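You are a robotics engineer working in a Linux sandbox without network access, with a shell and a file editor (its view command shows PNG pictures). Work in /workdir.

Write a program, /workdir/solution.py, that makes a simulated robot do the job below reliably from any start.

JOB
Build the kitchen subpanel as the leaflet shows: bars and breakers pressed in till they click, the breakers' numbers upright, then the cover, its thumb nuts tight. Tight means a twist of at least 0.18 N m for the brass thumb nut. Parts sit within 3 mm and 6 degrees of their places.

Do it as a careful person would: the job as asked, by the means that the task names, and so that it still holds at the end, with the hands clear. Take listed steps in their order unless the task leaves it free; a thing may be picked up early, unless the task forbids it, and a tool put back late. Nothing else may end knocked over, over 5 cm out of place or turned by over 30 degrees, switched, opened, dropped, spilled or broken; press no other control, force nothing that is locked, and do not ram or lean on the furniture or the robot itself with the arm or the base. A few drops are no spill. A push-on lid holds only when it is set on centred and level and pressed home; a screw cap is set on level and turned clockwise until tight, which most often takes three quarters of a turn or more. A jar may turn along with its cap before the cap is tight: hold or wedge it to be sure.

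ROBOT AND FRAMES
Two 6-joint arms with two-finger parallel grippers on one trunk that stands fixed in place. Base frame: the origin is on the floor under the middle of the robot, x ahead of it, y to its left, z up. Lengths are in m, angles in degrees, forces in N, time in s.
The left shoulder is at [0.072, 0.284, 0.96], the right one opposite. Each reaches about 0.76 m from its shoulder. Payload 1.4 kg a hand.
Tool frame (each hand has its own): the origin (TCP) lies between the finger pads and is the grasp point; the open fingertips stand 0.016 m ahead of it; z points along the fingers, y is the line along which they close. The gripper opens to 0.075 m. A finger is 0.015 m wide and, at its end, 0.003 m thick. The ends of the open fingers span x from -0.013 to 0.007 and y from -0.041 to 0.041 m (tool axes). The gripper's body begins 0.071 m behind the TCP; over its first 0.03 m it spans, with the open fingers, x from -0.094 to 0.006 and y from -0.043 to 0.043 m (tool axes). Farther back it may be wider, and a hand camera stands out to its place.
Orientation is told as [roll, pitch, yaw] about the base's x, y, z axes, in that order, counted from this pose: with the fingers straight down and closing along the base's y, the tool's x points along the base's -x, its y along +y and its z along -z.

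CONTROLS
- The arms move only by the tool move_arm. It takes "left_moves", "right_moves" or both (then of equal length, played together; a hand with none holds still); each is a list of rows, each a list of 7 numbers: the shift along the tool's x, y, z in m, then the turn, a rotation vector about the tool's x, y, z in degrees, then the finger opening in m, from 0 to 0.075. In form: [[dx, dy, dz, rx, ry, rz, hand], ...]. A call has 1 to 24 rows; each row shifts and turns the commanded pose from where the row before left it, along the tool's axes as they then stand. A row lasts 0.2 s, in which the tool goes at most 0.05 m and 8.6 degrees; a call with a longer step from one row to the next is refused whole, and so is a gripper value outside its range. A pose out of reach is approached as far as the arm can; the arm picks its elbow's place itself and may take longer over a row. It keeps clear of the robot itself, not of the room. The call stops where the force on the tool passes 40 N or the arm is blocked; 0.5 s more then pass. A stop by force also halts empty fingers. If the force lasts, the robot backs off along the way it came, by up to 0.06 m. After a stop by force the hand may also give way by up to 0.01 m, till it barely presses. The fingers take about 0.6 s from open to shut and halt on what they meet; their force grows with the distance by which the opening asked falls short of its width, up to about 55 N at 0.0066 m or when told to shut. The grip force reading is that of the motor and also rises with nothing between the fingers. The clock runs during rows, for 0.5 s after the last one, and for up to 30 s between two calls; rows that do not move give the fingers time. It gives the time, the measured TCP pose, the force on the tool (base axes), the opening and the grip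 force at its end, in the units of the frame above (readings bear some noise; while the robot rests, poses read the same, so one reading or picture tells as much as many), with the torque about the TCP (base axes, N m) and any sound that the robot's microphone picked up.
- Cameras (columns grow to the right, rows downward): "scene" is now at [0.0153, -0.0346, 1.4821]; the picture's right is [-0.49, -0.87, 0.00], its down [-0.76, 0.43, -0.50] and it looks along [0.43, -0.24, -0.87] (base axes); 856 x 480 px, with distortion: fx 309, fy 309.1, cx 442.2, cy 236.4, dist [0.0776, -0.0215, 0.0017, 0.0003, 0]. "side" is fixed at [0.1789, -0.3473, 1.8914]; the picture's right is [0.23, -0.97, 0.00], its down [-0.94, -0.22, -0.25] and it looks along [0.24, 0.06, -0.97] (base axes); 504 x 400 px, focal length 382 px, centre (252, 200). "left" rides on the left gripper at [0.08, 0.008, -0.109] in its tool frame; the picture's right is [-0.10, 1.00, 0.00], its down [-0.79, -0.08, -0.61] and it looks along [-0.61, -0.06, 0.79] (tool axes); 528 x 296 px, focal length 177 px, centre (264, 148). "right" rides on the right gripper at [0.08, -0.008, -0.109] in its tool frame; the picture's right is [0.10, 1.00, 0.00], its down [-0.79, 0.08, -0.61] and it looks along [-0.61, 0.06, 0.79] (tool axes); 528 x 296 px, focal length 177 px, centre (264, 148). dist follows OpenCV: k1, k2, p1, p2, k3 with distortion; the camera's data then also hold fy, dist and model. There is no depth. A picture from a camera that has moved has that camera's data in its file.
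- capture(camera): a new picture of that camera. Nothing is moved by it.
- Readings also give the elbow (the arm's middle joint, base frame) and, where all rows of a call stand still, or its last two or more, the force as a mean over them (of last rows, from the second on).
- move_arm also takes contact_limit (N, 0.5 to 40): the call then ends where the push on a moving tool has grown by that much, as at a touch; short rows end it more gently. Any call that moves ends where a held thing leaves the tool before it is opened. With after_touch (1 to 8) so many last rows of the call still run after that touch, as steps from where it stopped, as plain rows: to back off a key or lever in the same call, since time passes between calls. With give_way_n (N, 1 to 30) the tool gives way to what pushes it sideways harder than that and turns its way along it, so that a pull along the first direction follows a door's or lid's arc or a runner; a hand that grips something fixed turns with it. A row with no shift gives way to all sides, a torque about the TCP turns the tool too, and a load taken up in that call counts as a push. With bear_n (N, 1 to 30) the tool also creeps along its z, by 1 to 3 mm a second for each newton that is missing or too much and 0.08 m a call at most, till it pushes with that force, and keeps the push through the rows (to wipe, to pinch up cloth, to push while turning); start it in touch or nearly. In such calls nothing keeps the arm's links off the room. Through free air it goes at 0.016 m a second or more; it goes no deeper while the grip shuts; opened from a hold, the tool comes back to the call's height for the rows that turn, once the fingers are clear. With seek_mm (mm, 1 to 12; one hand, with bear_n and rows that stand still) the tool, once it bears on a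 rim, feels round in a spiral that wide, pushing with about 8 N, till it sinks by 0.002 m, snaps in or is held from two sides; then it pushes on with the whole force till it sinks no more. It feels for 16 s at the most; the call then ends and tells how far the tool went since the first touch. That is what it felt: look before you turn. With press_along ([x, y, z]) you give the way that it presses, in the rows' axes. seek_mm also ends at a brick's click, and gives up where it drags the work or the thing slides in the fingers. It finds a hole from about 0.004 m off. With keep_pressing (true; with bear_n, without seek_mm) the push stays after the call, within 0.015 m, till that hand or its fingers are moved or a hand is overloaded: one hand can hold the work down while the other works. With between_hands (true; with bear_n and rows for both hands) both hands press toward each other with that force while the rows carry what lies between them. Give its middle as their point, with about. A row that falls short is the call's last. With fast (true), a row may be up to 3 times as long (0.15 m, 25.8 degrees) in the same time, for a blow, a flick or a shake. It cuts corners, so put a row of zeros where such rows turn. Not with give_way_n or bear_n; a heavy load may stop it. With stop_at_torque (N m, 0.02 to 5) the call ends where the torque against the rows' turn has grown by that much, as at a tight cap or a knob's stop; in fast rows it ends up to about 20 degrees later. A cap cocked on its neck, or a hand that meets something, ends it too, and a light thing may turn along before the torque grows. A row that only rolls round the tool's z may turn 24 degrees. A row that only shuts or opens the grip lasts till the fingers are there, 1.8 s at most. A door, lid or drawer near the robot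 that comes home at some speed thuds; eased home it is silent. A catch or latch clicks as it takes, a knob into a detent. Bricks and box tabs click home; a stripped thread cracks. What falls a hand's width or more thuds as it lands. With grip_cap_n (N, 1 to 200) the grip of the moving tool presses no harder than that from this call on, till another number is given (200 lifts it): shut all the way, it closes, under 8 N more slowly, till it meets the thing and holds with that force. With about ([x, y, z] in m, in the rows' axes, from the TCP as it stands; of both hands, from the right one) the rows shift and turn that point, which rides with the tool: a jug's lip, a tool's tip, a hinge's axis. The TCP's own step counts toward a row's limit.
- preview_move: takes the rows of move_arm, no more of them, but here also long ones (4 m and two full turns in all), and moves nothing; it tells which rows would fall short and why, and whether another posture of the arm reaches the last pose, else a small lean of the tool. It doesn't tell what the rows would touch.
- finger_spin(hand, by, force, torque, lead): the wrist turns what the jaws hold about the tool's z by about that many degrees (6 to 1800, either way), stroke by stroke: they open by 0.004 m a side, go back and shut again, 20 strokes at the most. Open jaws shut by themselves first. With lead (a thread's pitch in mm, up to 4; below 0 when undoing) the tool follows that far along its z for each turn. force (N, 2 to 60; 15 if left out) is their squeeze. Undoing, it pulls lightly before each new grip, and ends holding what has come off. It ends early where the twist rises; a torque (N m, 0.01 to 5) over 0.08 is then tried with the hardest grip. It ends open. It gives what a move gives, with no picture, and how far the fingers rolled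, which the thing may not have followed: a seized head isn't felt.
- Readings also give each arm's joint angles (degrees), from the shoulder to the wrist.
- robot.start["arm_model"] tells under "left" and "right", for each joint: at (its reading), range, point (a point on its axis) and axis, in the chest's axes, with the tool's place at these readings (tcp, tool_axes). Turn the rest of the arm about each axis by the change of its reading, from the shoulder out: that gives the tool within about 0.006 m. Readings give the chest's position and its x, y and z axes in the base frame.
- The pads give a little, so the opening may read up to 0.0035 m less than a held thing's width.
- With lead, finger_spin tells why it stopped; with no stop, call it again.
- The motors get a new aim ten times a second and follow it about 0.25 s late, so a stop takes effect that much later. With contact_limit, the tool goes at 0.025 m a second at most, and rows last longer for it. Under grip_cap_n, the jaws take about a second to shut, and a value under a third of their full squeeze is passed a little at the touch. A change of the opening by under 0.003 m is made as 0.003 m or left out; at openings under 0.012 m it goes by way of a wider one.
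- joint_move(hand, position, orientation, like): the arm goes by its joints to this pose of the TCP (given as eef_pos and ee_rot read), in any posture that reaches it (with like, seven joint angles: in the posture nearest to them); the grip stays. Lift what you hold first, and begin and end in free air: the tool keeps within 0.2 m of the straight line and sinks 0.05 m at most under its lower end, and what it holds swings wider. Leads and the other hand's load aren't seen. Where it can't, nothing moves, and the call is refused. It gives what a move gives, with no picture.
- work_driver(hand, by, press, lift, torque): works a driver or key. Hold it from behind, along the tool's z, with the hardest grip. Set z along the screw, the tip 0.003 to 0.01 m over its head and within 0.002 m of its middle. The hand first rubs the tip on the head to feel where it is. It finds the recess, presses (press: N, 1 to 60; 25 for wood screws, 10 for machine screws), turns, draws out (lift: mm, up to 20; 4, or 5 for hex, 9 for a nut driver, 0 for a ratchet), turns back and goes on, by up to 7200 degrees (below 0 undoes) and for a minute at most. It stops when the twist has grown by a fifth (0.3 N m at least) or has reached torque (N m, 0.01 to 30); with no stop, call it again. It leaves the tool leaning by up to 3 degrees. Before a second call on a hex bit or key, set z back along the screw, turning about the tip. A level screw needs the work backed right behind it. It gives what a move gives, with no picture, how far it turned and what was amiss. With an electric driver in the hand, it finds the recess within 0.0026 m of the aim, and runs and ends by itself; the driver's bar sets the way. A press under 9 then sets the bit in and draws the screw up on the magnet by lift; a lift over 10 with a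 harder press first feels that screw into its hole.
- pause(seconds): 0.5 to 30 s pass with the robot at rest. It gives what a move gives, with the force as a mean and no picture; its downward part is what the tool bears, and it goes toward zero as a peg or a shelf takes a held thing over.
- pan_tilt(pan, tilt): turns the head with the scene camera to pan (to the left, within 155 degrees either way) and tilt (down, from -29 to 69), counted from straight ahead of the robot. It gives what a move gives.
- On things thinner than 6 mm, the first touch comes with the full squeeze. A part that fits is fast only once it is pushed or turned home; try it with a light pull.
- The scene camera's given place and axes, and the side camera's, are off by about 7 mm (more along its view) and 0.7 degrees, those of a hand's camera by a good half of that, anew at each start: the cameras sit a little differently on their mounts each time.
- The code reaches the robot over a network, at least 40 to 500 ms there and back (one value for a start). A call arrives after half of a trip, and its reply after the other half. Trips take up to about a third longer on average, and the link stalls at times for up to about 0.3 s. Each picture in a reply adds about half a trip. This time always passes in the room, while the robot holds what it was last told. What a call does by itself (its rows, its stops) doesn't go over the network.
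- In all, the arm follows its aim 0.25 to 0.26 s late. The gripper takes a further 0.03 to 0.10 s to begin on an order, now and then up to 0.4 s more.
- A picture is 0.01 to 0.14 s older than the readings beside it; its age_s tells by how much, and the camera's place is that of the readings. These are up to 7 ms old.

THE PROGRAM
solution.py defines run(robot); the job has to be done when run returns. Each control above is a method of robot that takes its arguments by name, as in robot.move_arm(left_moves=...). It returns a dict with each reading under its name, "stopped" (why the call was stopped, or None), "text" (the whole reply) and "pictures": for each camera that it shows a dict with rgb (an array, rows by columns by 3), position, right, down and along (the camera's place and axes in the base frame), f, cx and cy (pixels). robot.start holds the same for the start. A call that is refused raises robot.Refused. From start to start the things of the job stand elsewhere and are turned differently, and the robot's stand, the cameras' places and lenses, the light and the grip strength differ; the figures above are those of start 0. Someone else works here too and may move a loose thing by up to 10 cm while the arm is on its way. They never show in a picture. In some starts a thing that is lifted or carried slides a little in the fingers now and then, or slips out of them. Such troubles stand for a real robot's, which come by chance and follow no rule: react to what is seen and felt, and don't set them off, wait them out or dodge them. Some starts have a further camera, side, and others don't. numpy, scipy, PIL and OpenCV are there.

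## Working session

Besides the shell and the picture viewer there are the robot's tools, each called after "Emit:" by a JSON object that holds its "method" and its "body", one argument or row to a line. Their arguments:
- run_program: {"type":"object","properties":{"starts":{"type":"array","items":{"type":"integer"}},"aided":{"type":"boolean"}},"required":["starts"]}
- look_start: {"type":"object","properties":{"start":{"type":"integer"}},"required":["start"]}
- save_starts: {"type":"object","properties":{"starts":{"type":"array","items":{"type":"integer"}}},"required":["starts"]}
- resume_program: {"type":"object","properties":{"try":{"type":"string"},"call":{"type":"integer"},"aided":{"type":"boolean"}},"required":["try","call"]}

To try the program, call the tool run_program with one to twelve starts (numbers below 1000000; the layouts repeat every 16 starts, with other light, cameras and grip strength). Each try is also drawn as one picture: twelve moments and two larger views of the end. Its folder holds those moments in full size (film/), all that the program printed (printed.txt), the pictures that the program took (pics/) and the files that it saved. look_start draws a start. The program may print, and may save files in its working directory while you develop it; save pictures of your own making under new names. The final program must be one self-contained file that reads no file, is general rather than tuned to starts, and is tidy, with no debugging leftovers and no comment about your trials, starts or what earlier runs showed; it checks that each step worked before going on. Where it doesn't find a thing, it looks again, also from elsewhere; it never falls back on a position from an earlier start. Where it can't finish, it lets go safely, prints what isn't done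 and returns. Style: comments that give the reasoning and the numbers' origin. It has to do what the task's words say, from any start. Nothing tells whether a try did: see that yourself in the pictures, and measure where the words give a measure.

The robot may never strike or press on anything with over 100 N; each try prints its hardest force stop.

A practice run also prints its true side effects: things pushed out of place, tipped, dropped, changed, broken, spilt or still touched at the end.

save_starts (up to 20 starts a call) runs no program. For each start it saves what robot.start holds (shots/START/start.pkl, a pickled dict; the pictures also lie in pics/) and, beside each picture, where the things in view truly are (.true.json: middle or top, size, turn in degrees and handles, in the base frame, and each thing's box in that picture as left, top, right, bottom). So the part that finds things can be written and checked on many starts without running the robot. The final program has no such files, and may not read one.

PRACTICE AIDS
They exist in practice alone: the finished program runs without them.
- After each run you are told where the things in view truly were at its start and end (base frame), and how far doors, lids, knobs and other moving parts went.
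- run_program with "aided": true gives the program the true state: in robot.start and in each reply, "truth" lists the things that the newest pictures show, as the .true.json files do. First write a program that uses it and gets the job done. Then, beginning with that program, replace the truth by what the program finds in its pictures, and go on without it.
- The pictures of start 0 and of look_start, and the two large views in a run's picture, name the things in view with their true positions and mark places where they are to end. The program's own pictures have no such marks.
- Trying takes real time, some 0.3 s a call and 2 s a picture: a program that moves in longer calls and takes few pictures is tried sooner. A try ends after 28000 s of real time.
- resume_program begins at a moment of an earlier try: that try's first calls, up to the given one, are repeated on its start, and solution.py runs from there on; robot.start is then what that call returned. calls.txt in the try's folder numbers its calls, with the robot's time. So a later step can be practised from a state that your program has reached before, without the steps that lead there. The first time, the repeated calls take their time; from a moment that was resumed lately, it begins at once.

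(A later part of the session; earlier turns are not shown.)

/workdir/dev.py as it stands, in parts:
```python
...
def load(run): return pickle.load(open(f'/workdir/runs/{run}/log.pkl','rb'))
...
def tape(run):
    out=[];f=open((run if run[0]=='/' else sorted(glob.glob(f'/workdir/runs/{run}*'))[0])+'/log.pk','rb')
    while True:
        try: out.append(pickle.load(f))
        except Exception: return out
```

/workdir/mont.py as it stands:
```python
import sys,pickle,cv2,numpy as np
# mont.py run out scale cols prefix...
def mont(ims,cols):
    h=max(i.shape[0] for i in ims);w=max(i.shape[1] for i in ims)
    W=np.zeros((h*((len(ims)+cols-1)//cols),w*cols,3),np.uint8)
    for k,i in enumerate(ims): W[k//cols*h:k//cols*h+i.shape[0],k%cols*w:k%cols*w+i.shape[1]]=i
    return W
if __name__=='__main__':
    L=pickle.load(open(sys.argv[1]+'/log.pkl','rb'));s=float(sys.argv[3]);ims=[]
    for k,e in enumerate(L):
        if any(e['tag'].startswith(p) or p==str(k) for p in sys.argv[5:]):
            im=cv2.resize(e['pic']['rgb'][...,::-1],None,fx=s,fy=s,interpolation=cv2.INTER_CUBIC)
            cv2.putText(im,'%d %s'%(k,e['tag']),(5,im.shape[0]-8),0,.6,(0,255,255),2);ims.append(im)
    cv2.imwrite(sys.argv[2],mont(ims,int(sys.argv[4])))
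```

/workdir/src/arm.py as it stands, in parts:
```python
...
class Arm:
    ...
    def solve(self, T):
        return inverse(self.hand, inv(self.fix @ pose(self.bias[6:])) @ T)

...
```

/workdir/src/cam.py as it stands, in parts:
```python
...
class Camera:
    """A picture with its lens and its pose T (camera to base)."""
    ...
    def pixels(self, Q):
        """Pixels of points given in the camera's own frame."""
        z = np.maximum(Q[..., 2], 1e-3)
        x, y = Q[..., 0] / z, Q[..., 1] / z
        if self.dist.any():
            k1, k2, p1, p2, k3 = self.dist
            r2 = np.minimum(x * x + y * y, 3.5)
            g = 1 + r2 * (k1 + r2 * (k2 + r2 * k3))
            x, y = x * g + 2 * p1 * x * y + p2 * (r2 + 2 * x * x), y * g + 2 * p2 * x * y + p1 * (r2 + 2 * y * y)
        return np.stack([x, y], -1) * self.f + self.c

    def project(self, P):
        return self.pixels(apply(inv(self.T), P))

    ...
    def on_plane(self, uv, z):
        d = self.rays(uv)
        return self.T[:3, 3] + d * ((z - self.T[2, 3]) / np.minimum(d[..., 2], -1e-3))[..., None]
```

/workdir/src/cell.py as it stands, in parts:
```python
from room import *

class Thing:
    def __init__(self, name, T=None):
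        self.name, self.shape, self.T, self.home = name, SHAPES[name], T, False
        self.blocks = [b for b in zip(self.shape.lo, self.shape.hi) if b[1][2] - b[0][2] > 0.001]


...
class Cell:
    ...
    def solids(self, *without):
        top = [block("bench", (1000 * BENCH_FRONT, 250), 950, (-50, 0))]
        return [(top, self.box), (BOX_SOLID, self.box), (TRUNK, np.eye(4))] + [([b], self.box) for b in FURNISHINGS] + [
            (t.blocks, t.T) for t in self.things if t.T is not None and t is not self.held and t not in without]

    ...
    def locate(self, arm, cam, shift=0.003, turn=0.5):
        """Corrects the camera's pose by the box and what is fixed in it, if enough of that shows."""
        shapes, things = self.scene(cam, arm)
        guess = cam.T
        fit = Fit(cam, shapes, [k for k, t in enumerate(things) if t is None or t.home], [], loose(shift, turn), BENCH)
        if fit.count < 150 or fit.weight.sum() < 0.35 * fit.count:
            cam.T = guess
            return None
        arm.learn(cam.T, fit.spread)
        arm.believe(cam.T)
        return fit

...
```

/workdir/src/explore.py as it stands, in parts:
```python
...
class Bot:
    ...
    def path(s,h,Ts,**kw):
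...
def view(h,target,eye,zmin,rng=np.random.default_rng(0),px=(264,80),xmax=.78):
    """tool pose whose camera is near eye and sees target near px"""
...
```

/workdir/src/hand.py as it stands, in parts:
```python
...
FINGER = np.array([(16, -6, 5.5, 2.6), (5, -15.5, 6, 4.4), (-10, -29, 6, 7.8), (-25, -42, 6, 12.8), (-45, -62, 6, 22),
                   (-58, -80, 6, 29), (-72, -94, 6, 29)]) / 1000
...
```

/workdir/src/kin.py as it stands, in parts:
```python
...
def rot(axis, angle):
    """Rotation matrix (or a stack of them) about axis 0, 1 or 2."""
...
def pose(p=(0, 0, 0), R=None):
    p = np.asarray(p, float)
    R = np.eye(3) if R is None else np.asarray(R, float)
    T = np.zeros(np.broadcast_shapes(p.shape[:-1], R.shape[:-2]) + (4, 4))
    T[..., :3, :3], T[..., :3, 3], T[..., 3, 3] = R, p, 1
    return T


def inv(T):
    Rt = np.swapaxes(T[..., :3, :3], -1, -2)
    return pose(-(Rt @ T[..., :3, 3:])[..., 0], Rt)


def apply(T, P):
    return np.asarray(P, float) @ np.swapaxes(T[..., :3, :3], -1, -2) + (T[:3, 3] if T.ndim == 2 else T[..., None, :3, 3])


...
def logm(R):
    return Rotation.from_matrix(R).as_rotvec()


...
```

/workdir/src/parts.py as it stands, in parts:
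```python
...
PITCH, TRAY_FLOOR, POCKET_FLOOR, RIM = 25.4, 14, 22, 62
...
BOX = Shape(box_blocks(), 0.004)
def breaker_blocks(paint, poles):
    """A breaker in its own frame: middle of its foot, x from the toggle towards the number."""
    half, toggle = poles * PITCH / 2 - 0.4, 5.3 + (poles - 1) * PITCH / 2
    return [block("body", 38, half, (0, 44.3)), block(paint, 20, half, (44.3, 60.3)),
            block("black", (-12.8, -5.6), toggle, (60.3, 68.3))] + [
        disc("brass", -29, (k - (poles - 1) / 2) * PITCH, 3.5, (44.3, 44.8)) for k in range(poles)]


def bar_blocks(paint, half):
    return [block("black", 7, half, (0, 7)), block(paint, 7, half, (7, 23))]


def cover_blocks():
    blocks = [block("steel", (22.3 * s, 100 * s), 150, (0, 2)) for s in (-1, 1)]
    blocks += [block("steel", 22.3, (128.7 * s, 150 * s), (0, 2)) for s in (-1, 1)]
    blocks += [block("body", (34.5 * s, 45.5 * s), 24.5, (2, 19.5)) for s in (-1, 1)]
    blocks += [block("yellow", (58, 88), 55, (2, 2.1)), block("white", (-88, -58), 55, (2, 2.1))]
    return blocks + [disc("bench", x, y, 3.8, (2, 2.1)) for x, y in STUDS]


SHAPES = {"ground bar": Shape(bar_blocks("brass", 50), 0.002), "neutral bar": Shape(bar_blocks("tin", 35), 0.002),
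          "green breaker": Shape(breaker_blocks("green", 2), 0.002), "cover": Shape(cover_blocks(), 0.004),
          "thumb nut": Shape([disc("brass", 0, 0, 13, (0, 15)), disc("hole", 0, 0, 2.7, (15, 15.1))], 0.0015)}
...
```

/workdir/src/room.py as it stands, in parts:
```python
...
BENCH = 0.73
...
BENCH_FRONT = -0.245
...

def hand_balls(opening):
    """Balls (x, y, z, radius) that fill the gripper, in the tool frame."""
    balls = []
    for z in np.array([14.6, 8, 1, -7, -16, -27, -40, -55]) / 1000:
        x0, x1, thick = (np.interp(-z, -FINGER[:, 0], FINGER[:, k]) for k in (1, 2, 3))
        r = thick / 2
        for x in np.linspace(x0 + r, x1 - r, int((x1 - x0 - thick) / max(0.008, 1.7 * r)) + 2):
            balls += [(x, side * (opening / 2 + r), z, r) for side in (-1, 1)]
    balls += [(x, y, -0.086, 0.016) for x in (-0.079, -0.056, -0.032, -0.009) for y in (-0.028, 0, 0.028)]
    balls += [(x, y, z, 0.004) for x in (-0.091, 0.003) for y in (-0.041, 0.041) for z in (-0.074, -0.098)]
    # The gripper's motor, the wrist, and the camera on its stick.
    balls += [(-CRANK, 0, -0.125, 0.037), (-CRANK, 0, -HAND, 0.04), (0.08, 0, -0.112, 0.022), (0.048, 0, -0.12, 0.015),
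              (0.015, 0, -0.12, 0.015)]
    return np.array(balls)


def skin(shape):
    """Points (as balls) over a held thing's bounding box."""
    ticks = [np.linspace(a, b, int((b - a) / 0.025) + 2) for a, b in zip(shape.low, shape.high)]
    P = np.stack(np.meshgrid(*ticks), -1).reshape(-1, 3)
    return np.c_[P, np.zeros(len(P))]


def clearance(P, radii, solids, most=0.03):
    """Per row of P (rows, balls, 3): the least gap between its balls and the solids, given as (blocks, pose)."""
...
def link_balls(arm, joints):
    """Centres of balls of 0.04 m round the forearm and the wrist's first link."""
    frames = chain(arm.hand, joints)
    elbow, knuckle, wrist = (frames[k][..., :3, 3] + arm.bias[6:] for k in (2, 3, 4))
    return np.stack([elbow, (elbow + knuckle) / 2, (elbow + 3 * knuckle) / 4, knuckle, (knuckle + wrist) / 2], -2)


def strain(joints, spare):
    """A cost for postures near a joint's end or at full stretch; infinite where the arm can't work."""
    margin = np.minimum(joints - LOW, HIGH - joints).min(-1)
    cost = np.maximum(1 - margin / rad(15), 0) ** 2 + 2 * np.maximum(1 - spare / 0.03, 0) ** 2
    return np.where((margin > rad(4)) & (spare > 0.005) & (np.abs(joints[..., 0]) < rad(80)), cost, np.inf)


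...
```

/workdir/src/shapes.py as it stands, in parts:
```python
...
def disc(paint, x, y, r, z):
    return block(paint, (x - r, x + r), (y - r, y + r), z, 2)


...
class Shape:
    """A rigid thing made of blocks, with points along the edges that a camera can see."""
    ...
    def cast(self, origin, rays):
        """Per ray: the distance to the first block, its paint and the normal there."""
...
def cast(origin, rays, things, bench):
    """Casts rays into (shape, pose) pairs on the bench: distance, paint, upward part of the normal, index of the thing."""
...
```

```bash
cd /workdir && python - <<'EOF'
import re
s=open('src/room.py').read()
old=s[s.index('def hand_balls'):s.index('def skin')]
new='''def gripper_balls():
    """Balls that fill the shut gripper: x, y, z, radius (tool frame), and the share of the opening by which each moves."""
    balls = []
    for z in np.array([14.6, 11, 7, 1, -7, -16, -27, -40, -55]) / 1000:
        x0, x1, thick = (np.interp(-z, -FINGER[:, 0], FINGER[:, k]) for k in (1, 2, 3))
        r = thick / 2
        for x in np.linspace(x0 + r, x1 - r, int((x1 - x0 - thick) / max(0.008, 1.7 * r)) + 2):
            balls += [(x, side * r, z, r, side / 2) for side in (-1, 1)]
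    # The body, its motor, the wrist and the camera on its stick, each with 3 mm to spare: they are placed less exactly.
    balls += [(x, y, -0.086, 0.019, 0) for x in (-0.079, -0.056, -0.032, -0.009) for y in (-0.028, 0, 0.028)]
    balls += [(x, y, z, 0.007, 0) for x in (-0.091, 0.003) for y in (-0.041, 0.041) for z in (-0.074, -0.098)]
    balls += [(-CRANK, 0, -0.125, 0.04, 0), (-CRANK, 0, -HAND, 0.043, 0), (0.08, 0, -0.112, 0.025, 0),
              (0.048, 0, -0.12, 0.018, 0), (0.015, 0, -0.12, 0.018, 0)]
    return np.array(balls)


GRIPPER = gripper_balls()


def hand_balls(opening):
    """The gripper's balls (x, y, z, radius) at this opening, or at each of several."""
    return GRIPPER[:, :4] + np.multiply.outer(opening, GRIPPER[:, 4:] * (0, 1, 0, 0))


def hand_gap(T, opening, solids):
    """The least gap between the gripper and the solids, for each of the tool poses."""
    return clearance(apply(T, hand_balls(opening)[..., :3]), GRIPPER[:, 3], solids)


def up(T, height):
    return pose((0, 0, height)) @ T


def back(T, distance):
    return T @ pose((0, 0, -distance))


'''
s=s.replace(old,new)
open('src/room.py','w').write(s)
EOF
cat > src/grips.py <<'EOF'
from room import *

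# The place on a pad that grips: the middle of its last 10 mm.
PAD = np.array([-0.001, 0, 0.011])


def grips(axis, width, bites, risk=0.0, final=False, step=10):
    """Grasps that close along one of a part's axes with the pads at the bites (mm), from all round that axis.

    Each is (tool pose in the part's frame, width, risk, whether the part may be fitted with it)."""
    y, first = np.eye(3)[axis], -np.eye(3)[0 if axis == 2 else 2]
    turns = [np.c_[np.cross(s * y, z), s * y, z] for z in rot(axis, rad(np.arange(0, 360, step))) @ first for s in (1, -1)]
    return [(pose(np.array(bite) / 1000 - R @ PAD, R), width / 1000, risk, final) for bite in bites for R in turns]


class Kind:
    """A kind of part: its shape, the ways it rests on the bench, and the ways to hold it."""

    def __init__(self, blocks, rests, grasps, alike=1, step=0.002):
        self.shape = shape = Shape(blocks, step)
        self.blocks = [b for b in blocks if b[1][2] - b[0][2] > 0.001]
        self.middle, self.size = (shape.low + shape.high) / 2, shape.high - shape.low
        self.rests = np.array([pose((0, 0, np.abs(R[2]) @ self.size / 2) - R @ self.middle, R) for R, _ in rests])
        self.fees = np.array([fee for _, fee in rests])
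        self.turns = pose((0, 0, 0), rot(2, np.arange(alike) * 2 * np.pi / alike))
        tools, widths, risks, final = (np.array(v) for v in zip(*grasps))
        # With the jaws 2.5 mm off the part's faces, all else of the part has to be 2 mm from the gripper.
        keep = hand_gap(tools, widths + 0.005, [(self.blocks, np.eye(4))]) > 0.002
        keep &= np.any([self.above_bench(T, tools, widths) for T in self.rests], 0)
        self.tools, self.widths, self.risks, self.final = tools[keep], widths[keep], risks[keep], final[keep]

    @staticmethod
    def above_bench(T, tools, widths):
        """Which grasps of a part resting at T point downward and keep the gripper off the bench."""
        tools = T @ tools
        return ((apply(tools, hand_balls(widths)[..., :3])[..., 2] - GRIPPER[:, 3]).min(1) > 0.0015) & (tools[:, 2, 2] < -0.2)


# Ways to rest, each with the planner's fee for putting a part down so (infinite: it is only found so).
UPRIGHT = [(np.eye(3), 0.0)]
ON_SIDE = [(rot(0, rad(a)), 0.0) for a in (90, -90)]


def breaker(paint, poles):
    width, sides = poles * PITCH - 0.8, (0,) if poles == 1 else (-13, 0, 13)
    # Fitted by the number's half of the nose, shallow enough that the neighbours stop the fingers only 10 mm short.
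    grasps = grips(1, width, [(7, 0, 56.5)], final=True) + grips(1, width, [(x, 0, 32) for x in (-25, 25)], 0.2, step=15)
    grasps += grips(0, 40, [(0, y, 54.5) for y in sides], 0.1)
    grasps += grips(2, 60.3, [(9, y, 30.15) for y in sides], 0.2) + grips(2, 44.3, [(x, y, 22.15) for x in (-31, 31) for y in sides], 0.3)
    return Kind(breaker_blocks(paint, poles), UPRIGHT + ON_SIDE + [(rot(1, rad(a)), 0.2) for a in (90, -90)], grasps)


def bar(paint, half):
    grasps = grips(0, 14, [(0, 0, 16)], final=True) + grips(0, 14, [(0, s * half / 2, 16) for s in (-1, 1)], 0.3, True)
    grasps += grips(2, 23, [(0, 0, 11.5)]) + grips(2, 23, [(0, s * half / 2, 11.5) for s in (-1, 1)], 0.1)
    if half < 36:
        grasps += grips(1, 2 * half, [(0, 0, 13)], 1.0)
    rests = UPRIGHT + [(rot(1, rad(a)), 0.0) for a in (90, -90)] + [(rot(0, rad(a)), 0.5) for a in (90, -90)]
    return Kind(bar_blocks(paint, half), rests, grasps, 2)


KINDS = {"ground bar": bar("brass", 50), "neutral bar": bar("tin", 35), "green breaker": breaker("green", 2),
         **{paint + " breaker": breaker(paint, 1) for paint in ("red", "blue", "white")},
         "cover": Kind(cover_blocks(), UPRIGHT, grips(0, 11, [(x, 0, 10) for x in (-40, 40)], final=True, step=5), step=0.004),
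         "thumb nut": Kind(nut_blocks(), UPRIGHT, grips(1, 26, [(0, 0, 8.5)], final=True, step=5), 24, 0.0015)}
EOF
python - <<'EOF'
s=open('/workdir/src/parts.py').read()
i=s.index('SHAPES = ')
s=s[:i]+'''def nut_blocks():
    return [disc("brass", 0, 0, 13, (0, 15)), disc("hole", 0, 0, 2.7, (15, 15.1))]
'''
open('/workdir/src/parts.py','w').write(s)
s=open('/workdir/src/cell.py').read()
s=s.replace('from room import *','from grips import *')
s=s.replace('''        self.name, self.shape, self.T, self.home = name, SHAPES[name], T, False
        self.blocks = [b for b in zip(self.shape.lo, self.shape.hi) if b[1][2] - b[0][2] > 0.001]
''','''        self.name, self.T, self.home = name, T, False

    kind = property(lambda self: KINDS[self.name])
    shape = property(lambda self: self.kind.shape)
''').replace('(t.blocks, t.T)','(t.kind.blocks, t.T)').replace('if fit.count < 150 or fit.weight.sum() < 0.35 * fit.count:','if fit.count < 150 or fit.share[0] < 0.4:')
open('/workdir/src/cell.py','w').write(s)
EOF
cat > src/plan.py <<'EOF'
from cell import *


def lookout(T):
    """Where the tool waits, and its camera looks, before it goes to the grasp T."""
    return up(back(T, 0.03), 0.025)


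def crowding(gap):
    """A cost for little room: none from 5 mm on, and no go under 1 mm, the arm's usual error."""
    return np.where(gap > 0.001, 3 * np.maximum(1 - gap / 0.005, 0) ** 2, np.inf)


def free_spots(cell, thing, count=16):
    """Places on the bench, well apart, with room to put the thing down and a hand near enough."""
    grid = np.stack(np.meshgrid(np.arange(BENCH_FRONT + 0.045, 0.1, 0.012), np.arange(-0.7, 0.7, 0.012), 0.012), -1).reshape(-1, 3)
    P = apply(cell.box, grid)
    flat = [([(lo - (0.0, 0.0, 0.0), hi) for lo, hi in [(np.min([b[0] for b in blocks], 0), np.max([b[1] for b in blocks], 0))]], T)
            for blocks, T in cell.solids(thing)[1:]]
    room = clearance(P[:, None], np.zeros(1), flat, 0.12) - np.hypot(*np.sort(thing.kind.size)[1:]) / 2
    reach = np.min([np.linalg.norm(P[:, :2] - base[:2], axis=1) for base in BASE.values()], 0)
    score = np.where((room > 0.004) & (reach < 0.56), np.minimum(room, 0.06) - 0.02 * np.abs(grid[:, 1]), -np.inf)
    spots = []
    while len(spots) < count and np.isfinite(score.max()):
        k = score.argmax()
        spots.append((*P[k, :2], BENCH, room[k]))
        score[np.linalg.norm(P - P[k], axis=1) < 0.075] = -np.inf
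    return np.array(spots).reshape(-1, 4)


def plan(cell, thing, goals, fees, without=()):
    """The cheapest way to bring a thing to one of the goal poses, with stops on the bench to take it anew.

    Returns the cost and the steps, each (arm, grasp number, pose to take it at, pose to leave it at)."""
    kind, solids = thing.kind, cell.solids(thing, *without)
    spots, yaws = free_spots(cell, thing), pose((0, 0, 0), rot(2, rad(np.arange(0, 360, 30))))
    stops = (pose(spots[:, :3])[:, None, None] @ yaws[:, None] @ kind.rests).reshape(-1, 4, 4)
    tolls = (0.5 * np.maximum(1 - spots[:, 3] / 0.02, 0)[:, None, None] + np.zeros((len(yaws), 1)) + kind.fees).ravel()
    starts = thing.T @ kind.turns
    poses, first, last = np.concatenate([starts, stops, goals]), len(starts), len(starts) + len(stops)
    usable = np.concatenate([np.ones((first, len(kind.tools)), bool),
                             np.tile([kind.above_bench(T, kind.tools, kind.widths) for T in kind.rests], (len(spots) * len(yaws), 1)),
                             np.tile(kind.final, (len(goals), 1))])
    cost, (p, g) = np.full((2,) + usable.shape, np.inf, np.float32), np.nonzero(usable)
    for a, arm in enumerate(cell.arms):
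        tools = poses[p] @ kind.tools[g]
        cost[a, p, g] = strain(*arm.solve(tools)) + kind.risks[g] / 2 + 0.3 * (1 + tools[:, 2, 2])

    def check(p):
        """Adds what takes long to work out, and so is worked out only for poses that a plan wants."""
        g = np.nonzero(np.isfinite(cost[:, p]).any(0))[0]
        if len(g):
            tools, openings = poses[p] @ kind.tools[g], np.minimum(kind.widths[g] + 0.008, 0.075)
            gap = np.minimum(hand_gap(tools, openings, solids[1:]), hand_gap(lookout(tools), openings, solids) - 0.004)
            gap = np.minimum(gap, hand_gap(tools, openings, solids[:1]) + 0.002)
            for a, arm in enumerate(cell.arms):
                links = clearance(link_balls(arm, arm.solve(tools)[0]), np.full(5, 0.04), solids)
                cost[a, p, g] += crowding(np.minimum(gap, links)) + 0.2 * strain(*arm.solve(lookout(tools)))

    checked = set()
    while True:
        # What it costs from each pose on, by going back from the goals; each pick costs 1.5.
        togo = [np.r_[np.full(last, np.inf), fees].astype(np.float32)]
        for _ in range(4):
            held = (cost + togo[-1][:, None]).min(1, keepdims=True)
            togo.append(np.r_[((cost + held).min((0, 2)) + 1.5)[:last] + np.r_[np.zeros(first), tolls], fees].astype(np.float32))
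        p, steps = togo[-1][:first].argmin(), []
        total, wanted = togo[-1][p], {p}
        if not np.isfinite(total):
            return total, None
        while p < last:
            ahead = cost + togo[-2 - len(steps)][:, None]
            a, g = np.unravel_index((cost[:, p] + ahead.min(1)).argmin(), cost[:, p].shape)
            order = np.argsort(ahead[a, :, g])[:6]
            steps.append((cell.arms[a], g, poses[p], poses[order[0]]))
            p = order[0]
            wanted |= {p} if p in checked else set(order)
        if wanted <= checked:
            return total, steps
        for p in (wanted | set(range(first)) | set(range(last, len(poses)))) - checked:
            check(p)
            checked.add(p)
EOF
cat > t1.py <<'EOF'
import sys,time;sys.path[:0]=['/workdir/src']
t0=time.time()
from plan import *
print(time.time()-t0)
for k,v in KINDS.items(): print(k,len(v.tools),v.final.sum(),len(GRIPPER))
import json
for t in json.load(open('shots/0/pics/000_scene.true.json')): print(t)
EOF
python t1.py
```

```text
0.609708309173584
ground bar 354 186 97
neutral bar 348 176 97
green breaker 518 60 97
red breaker 278 60 97
blue breaker 278 60 97
white breaker 278 60 97
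cover 20 20 97
thumb nut 24 24 97
time_s
things
```

```bash
cd /workdir && cat > t1.py <<'EOF'
import sys;sys.path[:0]=['/workdir/src']
import dev,pickle
from cell import *
L=dev.tape('010_start3')
print([(e['n'],e['cam'],e['tag']) for e in L if e['call']=='capture'])
print([ (e['call'],list(e)) for e in L if e['call'] in('fit','box')][:3])
tr=[e for e in L if e['call']=='capture'][0]['truth']
for t in tr[:3]: print(t)
ims=[e['pic']['rgb'][...,::-1] for e in L if e['call']=='capture' and e['tag'].startswith('scan')]
cv2.imwrite('v/a.png',dev.mont(ims,3))
EOF
python t1.py
```

```text
[(6, 'scene', 'head'), (8, 'scene', 'head'), (10, 'scene', 'head'), (13, 'left', 'cal'), (15, 'left', 'cal'), (18, 'left', 'cal'), (20, 'left', 'cal'), (22, 'left', 'scan'), (24, 'left', 'scan'), (27, 'left', 'scan'), (29, 'left', 'narrow'), (35, 'right', 'cal'), (37, 'right', 'cal'), (39, 'right', 'cal'), (41, 'right', 'cal'), (43, 'right', 'scan'), (45, 'right', 'scan'), (47, 'right', 'scan'), (50, 'right', 'scan'), (52, 'right', 'narrow')]
[('box', ['call', 'T', 'n']), ('fit', ['call', 'T', 'ok', 'Tp', 'spread', 'share', 'count', 'q', 'want', 'got', 'hand', 'bias', 'n']), ('fit', ['call', 'T', 'ok', 'Tp', 'spread', 'share', 'count', 'q', 'want', 'got', 'hand', 'bias', 'n'])]
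{'name': 'grey subpanel cover', 'centre': [0.455, 0.233, 0.74], 'size': [0.3, 0.2, 0.02], 'yaw': 178.0, 'tilt': 0, 'foot_top_z': [0.73, 0.75]}
{'name': 'red breaker', 'centre': [0.576, -0.412, 0.764], 'size': [0.025, 0.076, 0.069], 'yaw': -93.0, 'tilt': 0, 'foot_top_z': [0.73, 0.799]}
{'name': 'blue breaker', 'centre': [0.622, -0.527, 0.742], 'size': [0.025, 0.076, 0.069], 'yaw': 156.0, 'tilt': 90, 'foot_top_z': [0.73, 0.755]}
```

View /workdir/v/a.png

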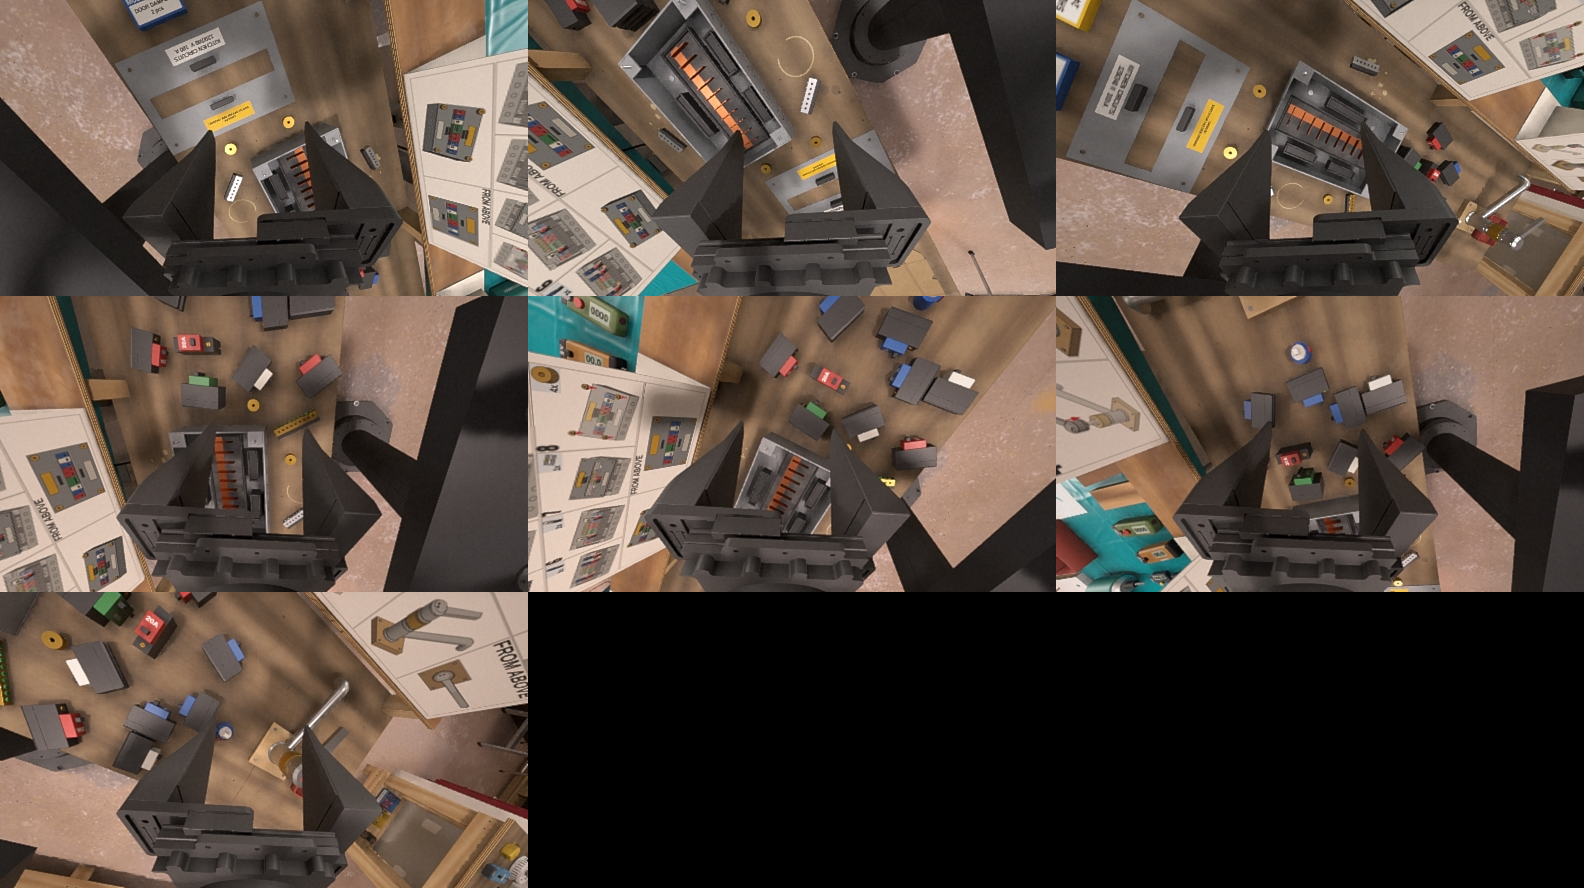

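```bash
cd /workdir && cat > t1.py <<'EOF'
import sys;sys.path[:0]=['/workdir/src']
import dev,pickle
from cell import *
ims=[]
for s in [1,2,4,5,7,8,9,11]:
    L=dev.tape('009_start8' if s==8 else '010_start%d'%s+'/../010_start%d'%s)
    B=[e for e in L if e['call']=='box'][0]['T']
    e=[e for e in L if e['call']=='capture' and e['cam']=='scene'][1]
    c=Camera(e['pic']);u=c.project(apply(B,(0,-.05,0))).astype(int)
    ims.append(cv2.resize(c.rgb[max(u[1]-65,0):u[1]+85,max(u[0]-195,0):u[0]+195,::-1],None,fx=2,fy=2,interpolation=cv2.INTER_CUBIC))
cv2.imwrite('v/a.png',dev.mont(ims,2))
EOF
python t1.py
```

```text
(no output)
```

View /workdir/v/a.png

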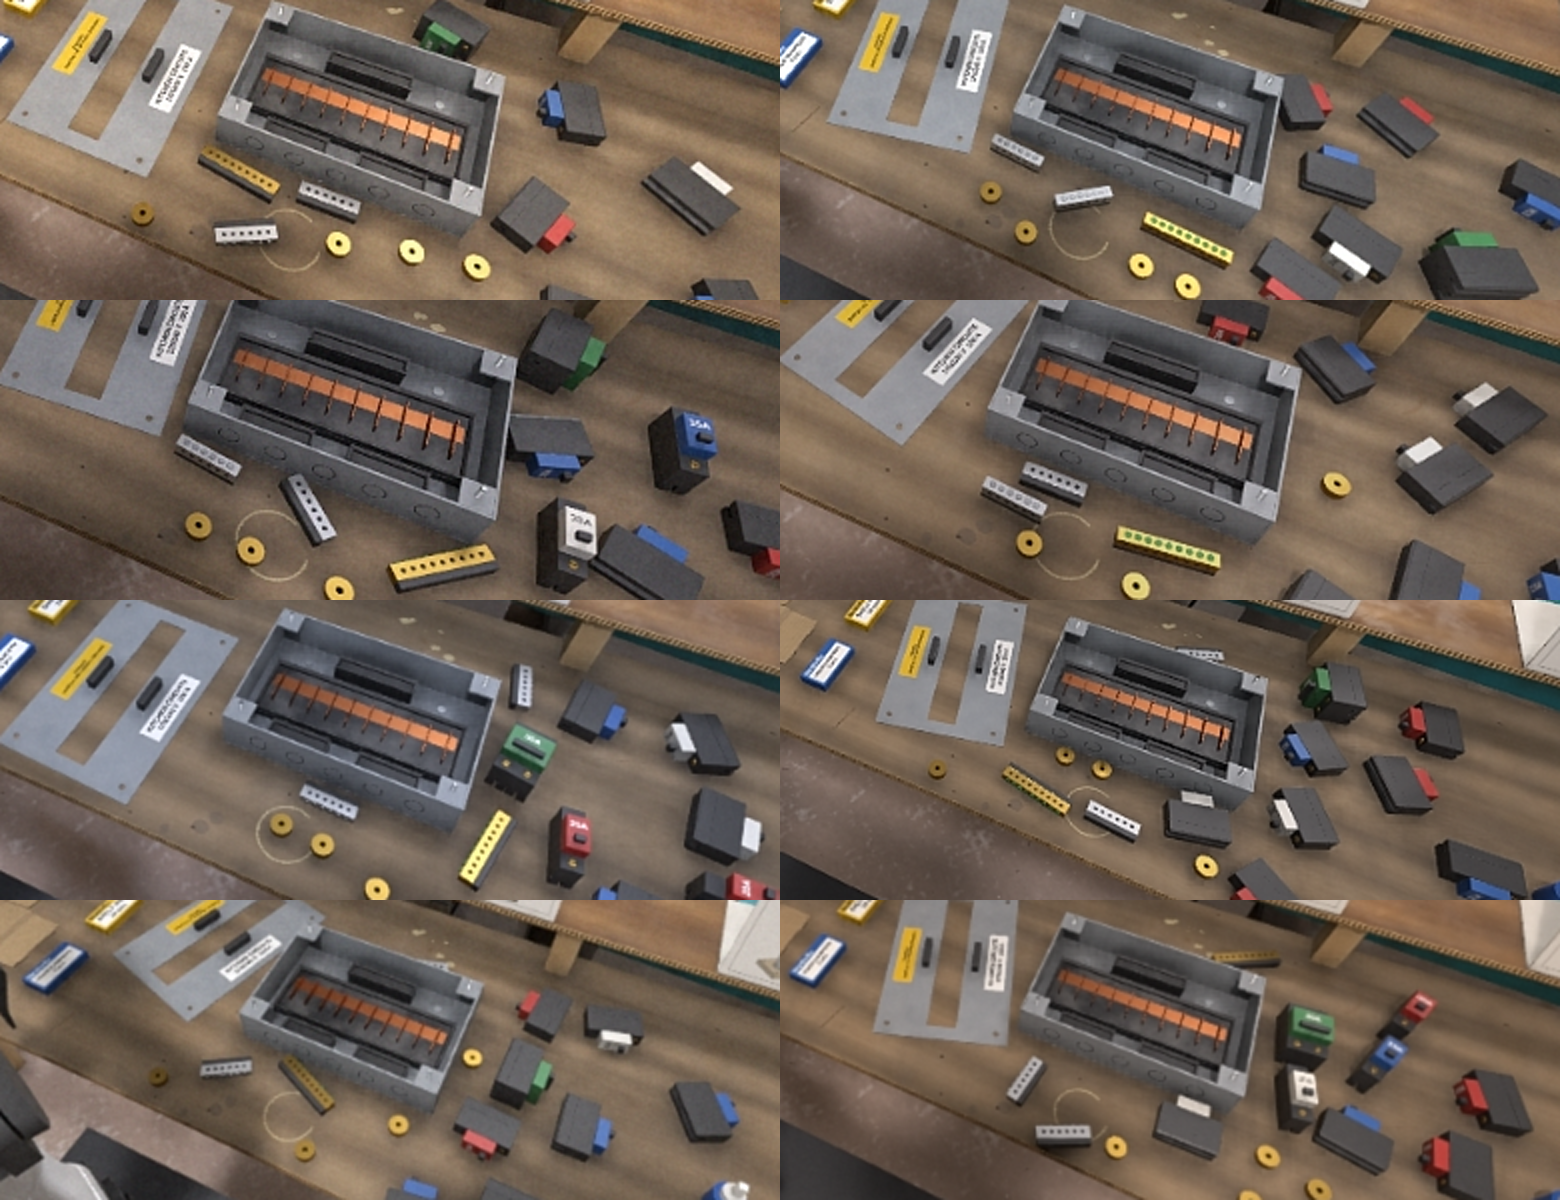

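```bash
cd /workdir && cat > src/colours.py <<'EOF'
from grips import *

# Paints that a picture can't tell apart share a hue. Each hue: its usual colour once the bench has been scaled to its
# own, and how far its brightness and its tint stray (logarithms).
HUES = {"bench": ((130, 108, 85), 0.35, 0.05), "dark": ((58, 56, 57), 0.35, 0.07), "light": ((160, 160, 162), 0.3, 0.07),
        "copper": ((190, 110, 62), 0.35, 0.1), "red": ((170, 60, 60), 0.35, 0.16), "blue": ((60, 92, 155), 0.35, 0.16),
        "green": ((62, 115, 65), 0.35, 0.16), "brass": ((165, 130, 50), 0.5, 0.14)}
SAME = dict(black="dark", body="dark", hole="dark", floor="dark", wall="light", steel="light", white="light", tin="light",
            yellow="brass")
HUE = np.array([list(HUES).index(SAME.get(paint, paint)) for paint in PAINTS])


def tints(rgb):
    """Brightness and two tints, as logarithms; the offset keeps the grain of dark pixels down."""
    return np.log(np.asarray(rgb, np.float32) + 6) @ np.array([[1 / 3, 1, 0], [1 / 3, -1, 1], [1 / 3, 0, -1]], np.float32)


def weigh_hues(cam, bench_colour):
    """Gives the camera its odds: per pixel and hue, from -1 (surely another hue) to 1 (surely this one)."""
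    seen = tints(cv2.GaussianBlur(cam.image, (0, 0), 0.6)) - tints(bench_colour) + tints(HUES["bench"][0])
    likes = []
    for colour, brightness, tint in HUES.values():
        mean = tints(colour)
        # Shade and glare change how strong a tint is more than which it is.
        spread = np.diag([brightness, tint, tint]) ** 2 + 0.25 ** 2 * np.outer(mean * (0, 1, 1), mean * (0, 1, 1))
        z = (seen - mean) @ np.linalg.cholesky(np.linalg.inv(spread)).astype(np.float32)
        likes.append((1 + (z * z).sum(2) / 8) ** -6 / np.float32(np.linalg.det(spread) ** 0.5))
    likes = np.stack(likes, -1)
    cam.odds = 2 * likes / likes.sum(2, keepdims=True) - 1


def cover_up(mask, cam, solids):
    """Marks the pixels that the solids, given as (blocks, pose), cover."""
    corners = np.indices((2, 2, 2)).reshape(3, -1).T
    for blocks, T in solids:
        for lo, hi, *_ in blocks:
            # Long blocks go in pieces, since the lens bends their outline and a part of them may lie behind the camera.
            cuts = ((hi - lo) / 0.16).astype(int) + 1
            cells = np.indices(cuts).reshape(3, -1).T[:, None] + corners
            Q = apply(inv(cam.T) @ T, lo + cells * (hi - lo) / cuts)
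            for uv in cam.pixels(Q[Q[..., 2].max(1) > 0.02]).clip(-8000, 8000):
                cv2.fillConvexPoly(mask, cv2.convexHull((uv * 4).astype(np.int32)), 1, shift=2)
    return mask


class Look:
    """What a shape looks like from each of 218 directions: points spread evenly over its outline, with their hues.

    The first MARKS of them lie on its telltale hue."""
    MARKS, POINTS = 32, 112

    def __init__(self, shape, paint):
        self.shape, self.hue = shape, HUE[PAINTS.index(paint)]
        self.middle, self.radius = (shape.low + shape.high) / 2, np.linalg.norm(shape.high - shape.low) / 2
        self.points, self.hues = np.zeros((343, self.POINTS, 3), np.float32), np.zeros((343, self.POINTS), int)
        self.areas = np.zeros((343, self.POINTS), np.float32)
        n = np.arange(2500)
        spiral = self.radius * np.sqrt(n / len(n))[:, None] * np.c_[np.cos(2.39996 * n), np.sin(2.39996 * n)]
        for k, cell in enumerate(np.indices((7, 7, 7)).reshape(3, -1).T - 3):
            if np.abs(cell).max() == 3:
                eye = self.middle + cell / np.linalg.norm(cell)
                rays = self.middle + spiral @ scipy.linalg.null_space(cell[None]).T - eye
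                dist, paints, _ = shape.cast(eye, rays)
                for marks, span in ((True, slice(self.MARKS)), (False, slice(self.MARKS, None))):
                    hits = np.nonzero(np.isfinite(dist) & ((HUE[paints] == self.hue) == marks))[0]
                    if len(hits):
                        some = hits[np.linspace(0, len(hits) - 1, len(self.hues[k, span])).astype(int)]
                        self.points[k, span], self.hues[k, span] = eye + rays[some] * dist[some, None], HUE[paints[some]]
                        self.areas[k, span] = np.pi * self.radius ** 2 * len(hits) / len(n) / len(some)

    def direction(self, eyes):
        v = eyes - self.middle
        return ((3 * v / np.abs(v).max(-1, keepdims=True)).round().astype(int) + 3) @ (49, 7, 1)

    def score(self, cams, poses):
        """Per pose: how much of the pictures bears it out, less what speaks against it, and how much of it is in view."""
        scores, shown = np.zeros(len(poses)), np.zeros(len(poses))
        for cam in cams:
            T = (inv(cam.T) @ poses).astype(np.float32)
            mid = apply(T, self.middle[None])[:, 0]
            near = np.nonzero((mid[:, 2] > 0.03) & (np.abs(cam.pixels(mid) - cam.c) < cam.c + 20).all(1))[0]
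            k = self.direction(inv(T[near])[:, :3, 3])
            u, v = np.moveaxis((cam.pixels(apply(T[near], self.points[k])) + 0.5).astype(np.int32), -1, 0)
            u, v = u.clip(0, cam.w - 1), v.clip(0, cam.h - 1)
            # Near pictures count for more than far ones, and the telltale hue for three times its area.
            weights = self.areas[k] * cam.free[v, u] * (cam.f[0] / np.linalg.norm(mid[near], axis=1))[:, None]
            weights[:, :self.MARKS] *= 3
            scores[near] += (weights * cam.odds[v, u, self.hues[k]]).sum(1)
            shown[near] += weights.sum(1)
        return scores, shown

    def seeds(self, cams, rests, count, rng):
        """Resting poses that put a point of the telltale hue on a pixel of that hue."""
        masks = [cv2.morphologyEx((cam.odds[..., self.hue] * cam.free > 0.3).astype(np.uint8), cv2.MORPH_OPEN, np.ones((2, 2)))
                 for cam in cams]
        shares, found = np.sqrt([mask.sum() for mask in masks]), [np.zeros((0, 4, 4))]
        for cam, mask, share in zip(cams, masks, shares):
            if share:
                n = int(count * share / shares.sum()) + 1
                uv = rng.choice(np.argwhere(mask)[:, ::-1], n)
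                T = pose((0, 0, BENCH), rot(2, rng.uniform(-np.pi, np.pi, n))) @ rng.choice(rests, n)
                k = self.direction(self.middle - (cam.rays(uv)[:, None] @ T[:, :3, :3])[:, 0])
                P = apply(T, self.points[k, rng.integers(self.MARKS, size=n)][:, None])[:, 0]
                found.append(pose(cam.on_plane(uv, P[:, 2]) - P) @ T)
        return np.concatenate(found)

    def climb(self, cams, poses, rng, keep=6):
        """Takes the best few poses that are well apart to the nearest summits. Returns poses, scores and agreements."""
        scores, best = self.score(cams, poses)[0], []
        while len(best) < keep and np.isfinite(scores.max()):
            best.append(poses[scores.argmax()])
            scores[(np.abs(poses - best[-1])[:, :3] < (0.5, 0.5, 0.5, self.radius / 2)).all((1, 2))] = -np.inf
        best = np.array(best)
        for step in self.radius * np.array([0.16, 0.12, 0.08, 0.05, 0.03, 0.015]):
            moves = rng.normal(size=(len(best), 40, 3)) * step * (np.arange(40) > 0)[:, None]
            mid = apply(best, self.middle[None])
            tried = pose(mid + moves * (1, 1, 0), rot(2, 1.5 * moves[..., 2] / self.radius)) @ pose(-mid) @ best[:, None]
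            scores = self.score(cams, tried.reshape(-1, 4, 4))[0].reshape(len(best), -1)
            best = tried[np.arange(len(best)), scores.argmax(1)]
        scores, shown = self.score(cams, best)
        order = np.argsort(-scores)
        return best[order], scores[order], (scores / (shown + 1e-9))[order]
EOF
python - <<'EOF'
s=open('/workdir/src/cell.py').read()
s=s.replace('from grips import *','from colours import *')
open('/workdir/src/cell.py','w').write(s)
s=open('/workdir/src/cam.py').read()
s=s.replace("return np.stack([x, y], -1) * self.f + self.c","return np.stack([x * float(self.f[0]) + float(self.c[0]), y * float(self.f[1]) + float(self.c[1])], -1)").replace("k1, k2, p1, p2, k3 = self.dist","k1, k2, p1, p2, k3 = self.dist.tolist()")
open('/workdir/src/cam.py','w').write(s)
s=open('/workdir/src/kin.py').read()
s=s.replace("return np.asarray(P, float) @ np.swapaxes","return np.asarray(P) @ np.swapaxes")
open('/workdir/src/kin.py','w').write(s)
EOF
cat > t1.py <<'EOF'
import sys,time;sys.path[:0]=['/workdir/src']
import dev,pickle
from cell import *
t0=time.time();LB=Look(BOX,'copper');print(time.time()-t0)
ims=[];rng=np.random.default_rng(0)
for s in [0,1,2,3,4,5,6,7,8,9,10,11,12]:
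    L=dev.tape('009_start8' if s==8 else '010_start%d'%s+'/../010_start%d'%s)
    B=[e for e in L if e['call']=='box'][0]['T']
    e=[e for e in L if e['call']=='capture' and e['cam']=='scene'][1]
    c=Camera(e['pic']);t0=time.time()
    P=c.on_plane(np.stack(np.meshgrid(np.arange(c.w),np.arange(c.h)),-1),BENCH)
    col=np.median(c.image[(np.abs(P[...,0]-.52)<.12)&(np.abs(P[...,1])<.9)],0)
    weigh_hues(c,col);c.free=((P[...,0]>.25)&(P[...,0]<.9)&(np.abs(P[...,1])<.7)).astype(np.float32)
    S=LB.seeds([c],[np.eye(4)],8000,rng);S=S[S[:,0,0]>.85]
    T,sc,ag=LB.climb([c],S,rng)
    print(s,col,c.f,(T[0][:2,3]-B[:2,3])*1e3,np.degrees(logm(T[0][:3,:3])[2]),sc[:3],ag[:3],time.time()-t0)
    if s in(1,3,8,11):
        u=c.project(apply(B,(0,-.05,0))).astype(int)
        lab=np.array([v[0] for v in HUES.values()],np.uint8)[c.odds.argmax(2)]
        ims.append(cv2.resize(lab[max(u[1]-95,0):u[1]+115,max(u[0]-195,0):u[0]+195,::-1],None,fx=2,fy=2,interpolation=0))
cv2.imwrite('v/a.png',dev.mont(ims,2))
EOF
OPENBLAS_NUM_THREADS=1 python t1.py
```

```text
0.9980273246765137
0 [108.  97.  84.] [309.  309.1] [-1.2875 -7.5662] -0.2186108852646728 [6.0109 0.     0.    ] [0.249 0.    0.   ] 0.21146941184997559
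1 [142. 117.  94.] [343.9 344. ] [ 0.5614 -7.0862] -0.7281049956716278 [5.5163 0.2239 0.2233] [0.2016 0.7022 0.4919] 0.15516233444213867
2 [127. 109.  93.] [317.4 317.6] [  7.0593 -11.5904] -1.6488976152098418 [4.7328 0.     0.    ] [0.1877 0.     0.    ] 0.1883394718170166
3 [124.  99.  78.] [309.4 309.5] [ 7.3404 -0.1091] 1.2594857187039386 [5.7799 4.4542 0.    ] [0.2364 0.1826 0.    ] 0.15665459632873535
4 [108.  91.  79.] [386.2 386.4] [8.6528 4.9664] -1.512738447702165 [6.43   4.5603 0.7334] [0.2137 0.1521 0.0243] 0.15351605415344238
5 [123. 103.  87.] [368.7 368.8] [  6.0557 -12.0296] 0.45538228635605615 [5.9688 5.9298 0.1256] [0.2032 0.2014 0.2554] 0.15138530731201172
6 [125.  97.  77.] [333.  333.1] [ 6.9547 -8.1414] -2.829616312861758 [4.4115 0.601  0.    ] [0.1674 0.6262 0.    ] 0.16001033782958984
7 [113. 100.  91.] [341.  341.1] [-2.8408 -8.0309] -0.2961767941167651 [6.4462 0.5982 0.    ] [0.2371 0.022  0.    ] 0.15038847923278809
8 [114.  96.  81.] [285.5 285.6] [11.2449  5.0374] 4.522825385488376 [4.6838 4.3745 4.0949] [0.2145 0.2004 0.1899] 0.14970922470092773
9 [126. 104.  89.] [301.2 301.3] [3.0581 0.7024] 3.2804840776052235 [6.0657 5.9179 2.9074] [0.2513 0.2447 0.1221] 0.154099702835083
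10 [143. 117.  95.] [366.2 366.4] [-1.7607  3.4281] 4.862792793290313 [5.5294 0.     0.    ] [0.1906 0.     0.    ] 0.14902210235595703
11 [120.  99.  80.] [292.3 292.5] [6.7255 3.2603] -1.080259496154539 [6.7065 6.3278 6.083 ] [0.2928 0.2768 0.266 ] 0.14910173416137695
12 [119.  97.  80.] [385.3 385.5] [7.6328 0.9042] -2.083705990407437 [8.601  8.2127 8.1035] [0.2832 0.27   0.2665] 0.15246224403381348
```

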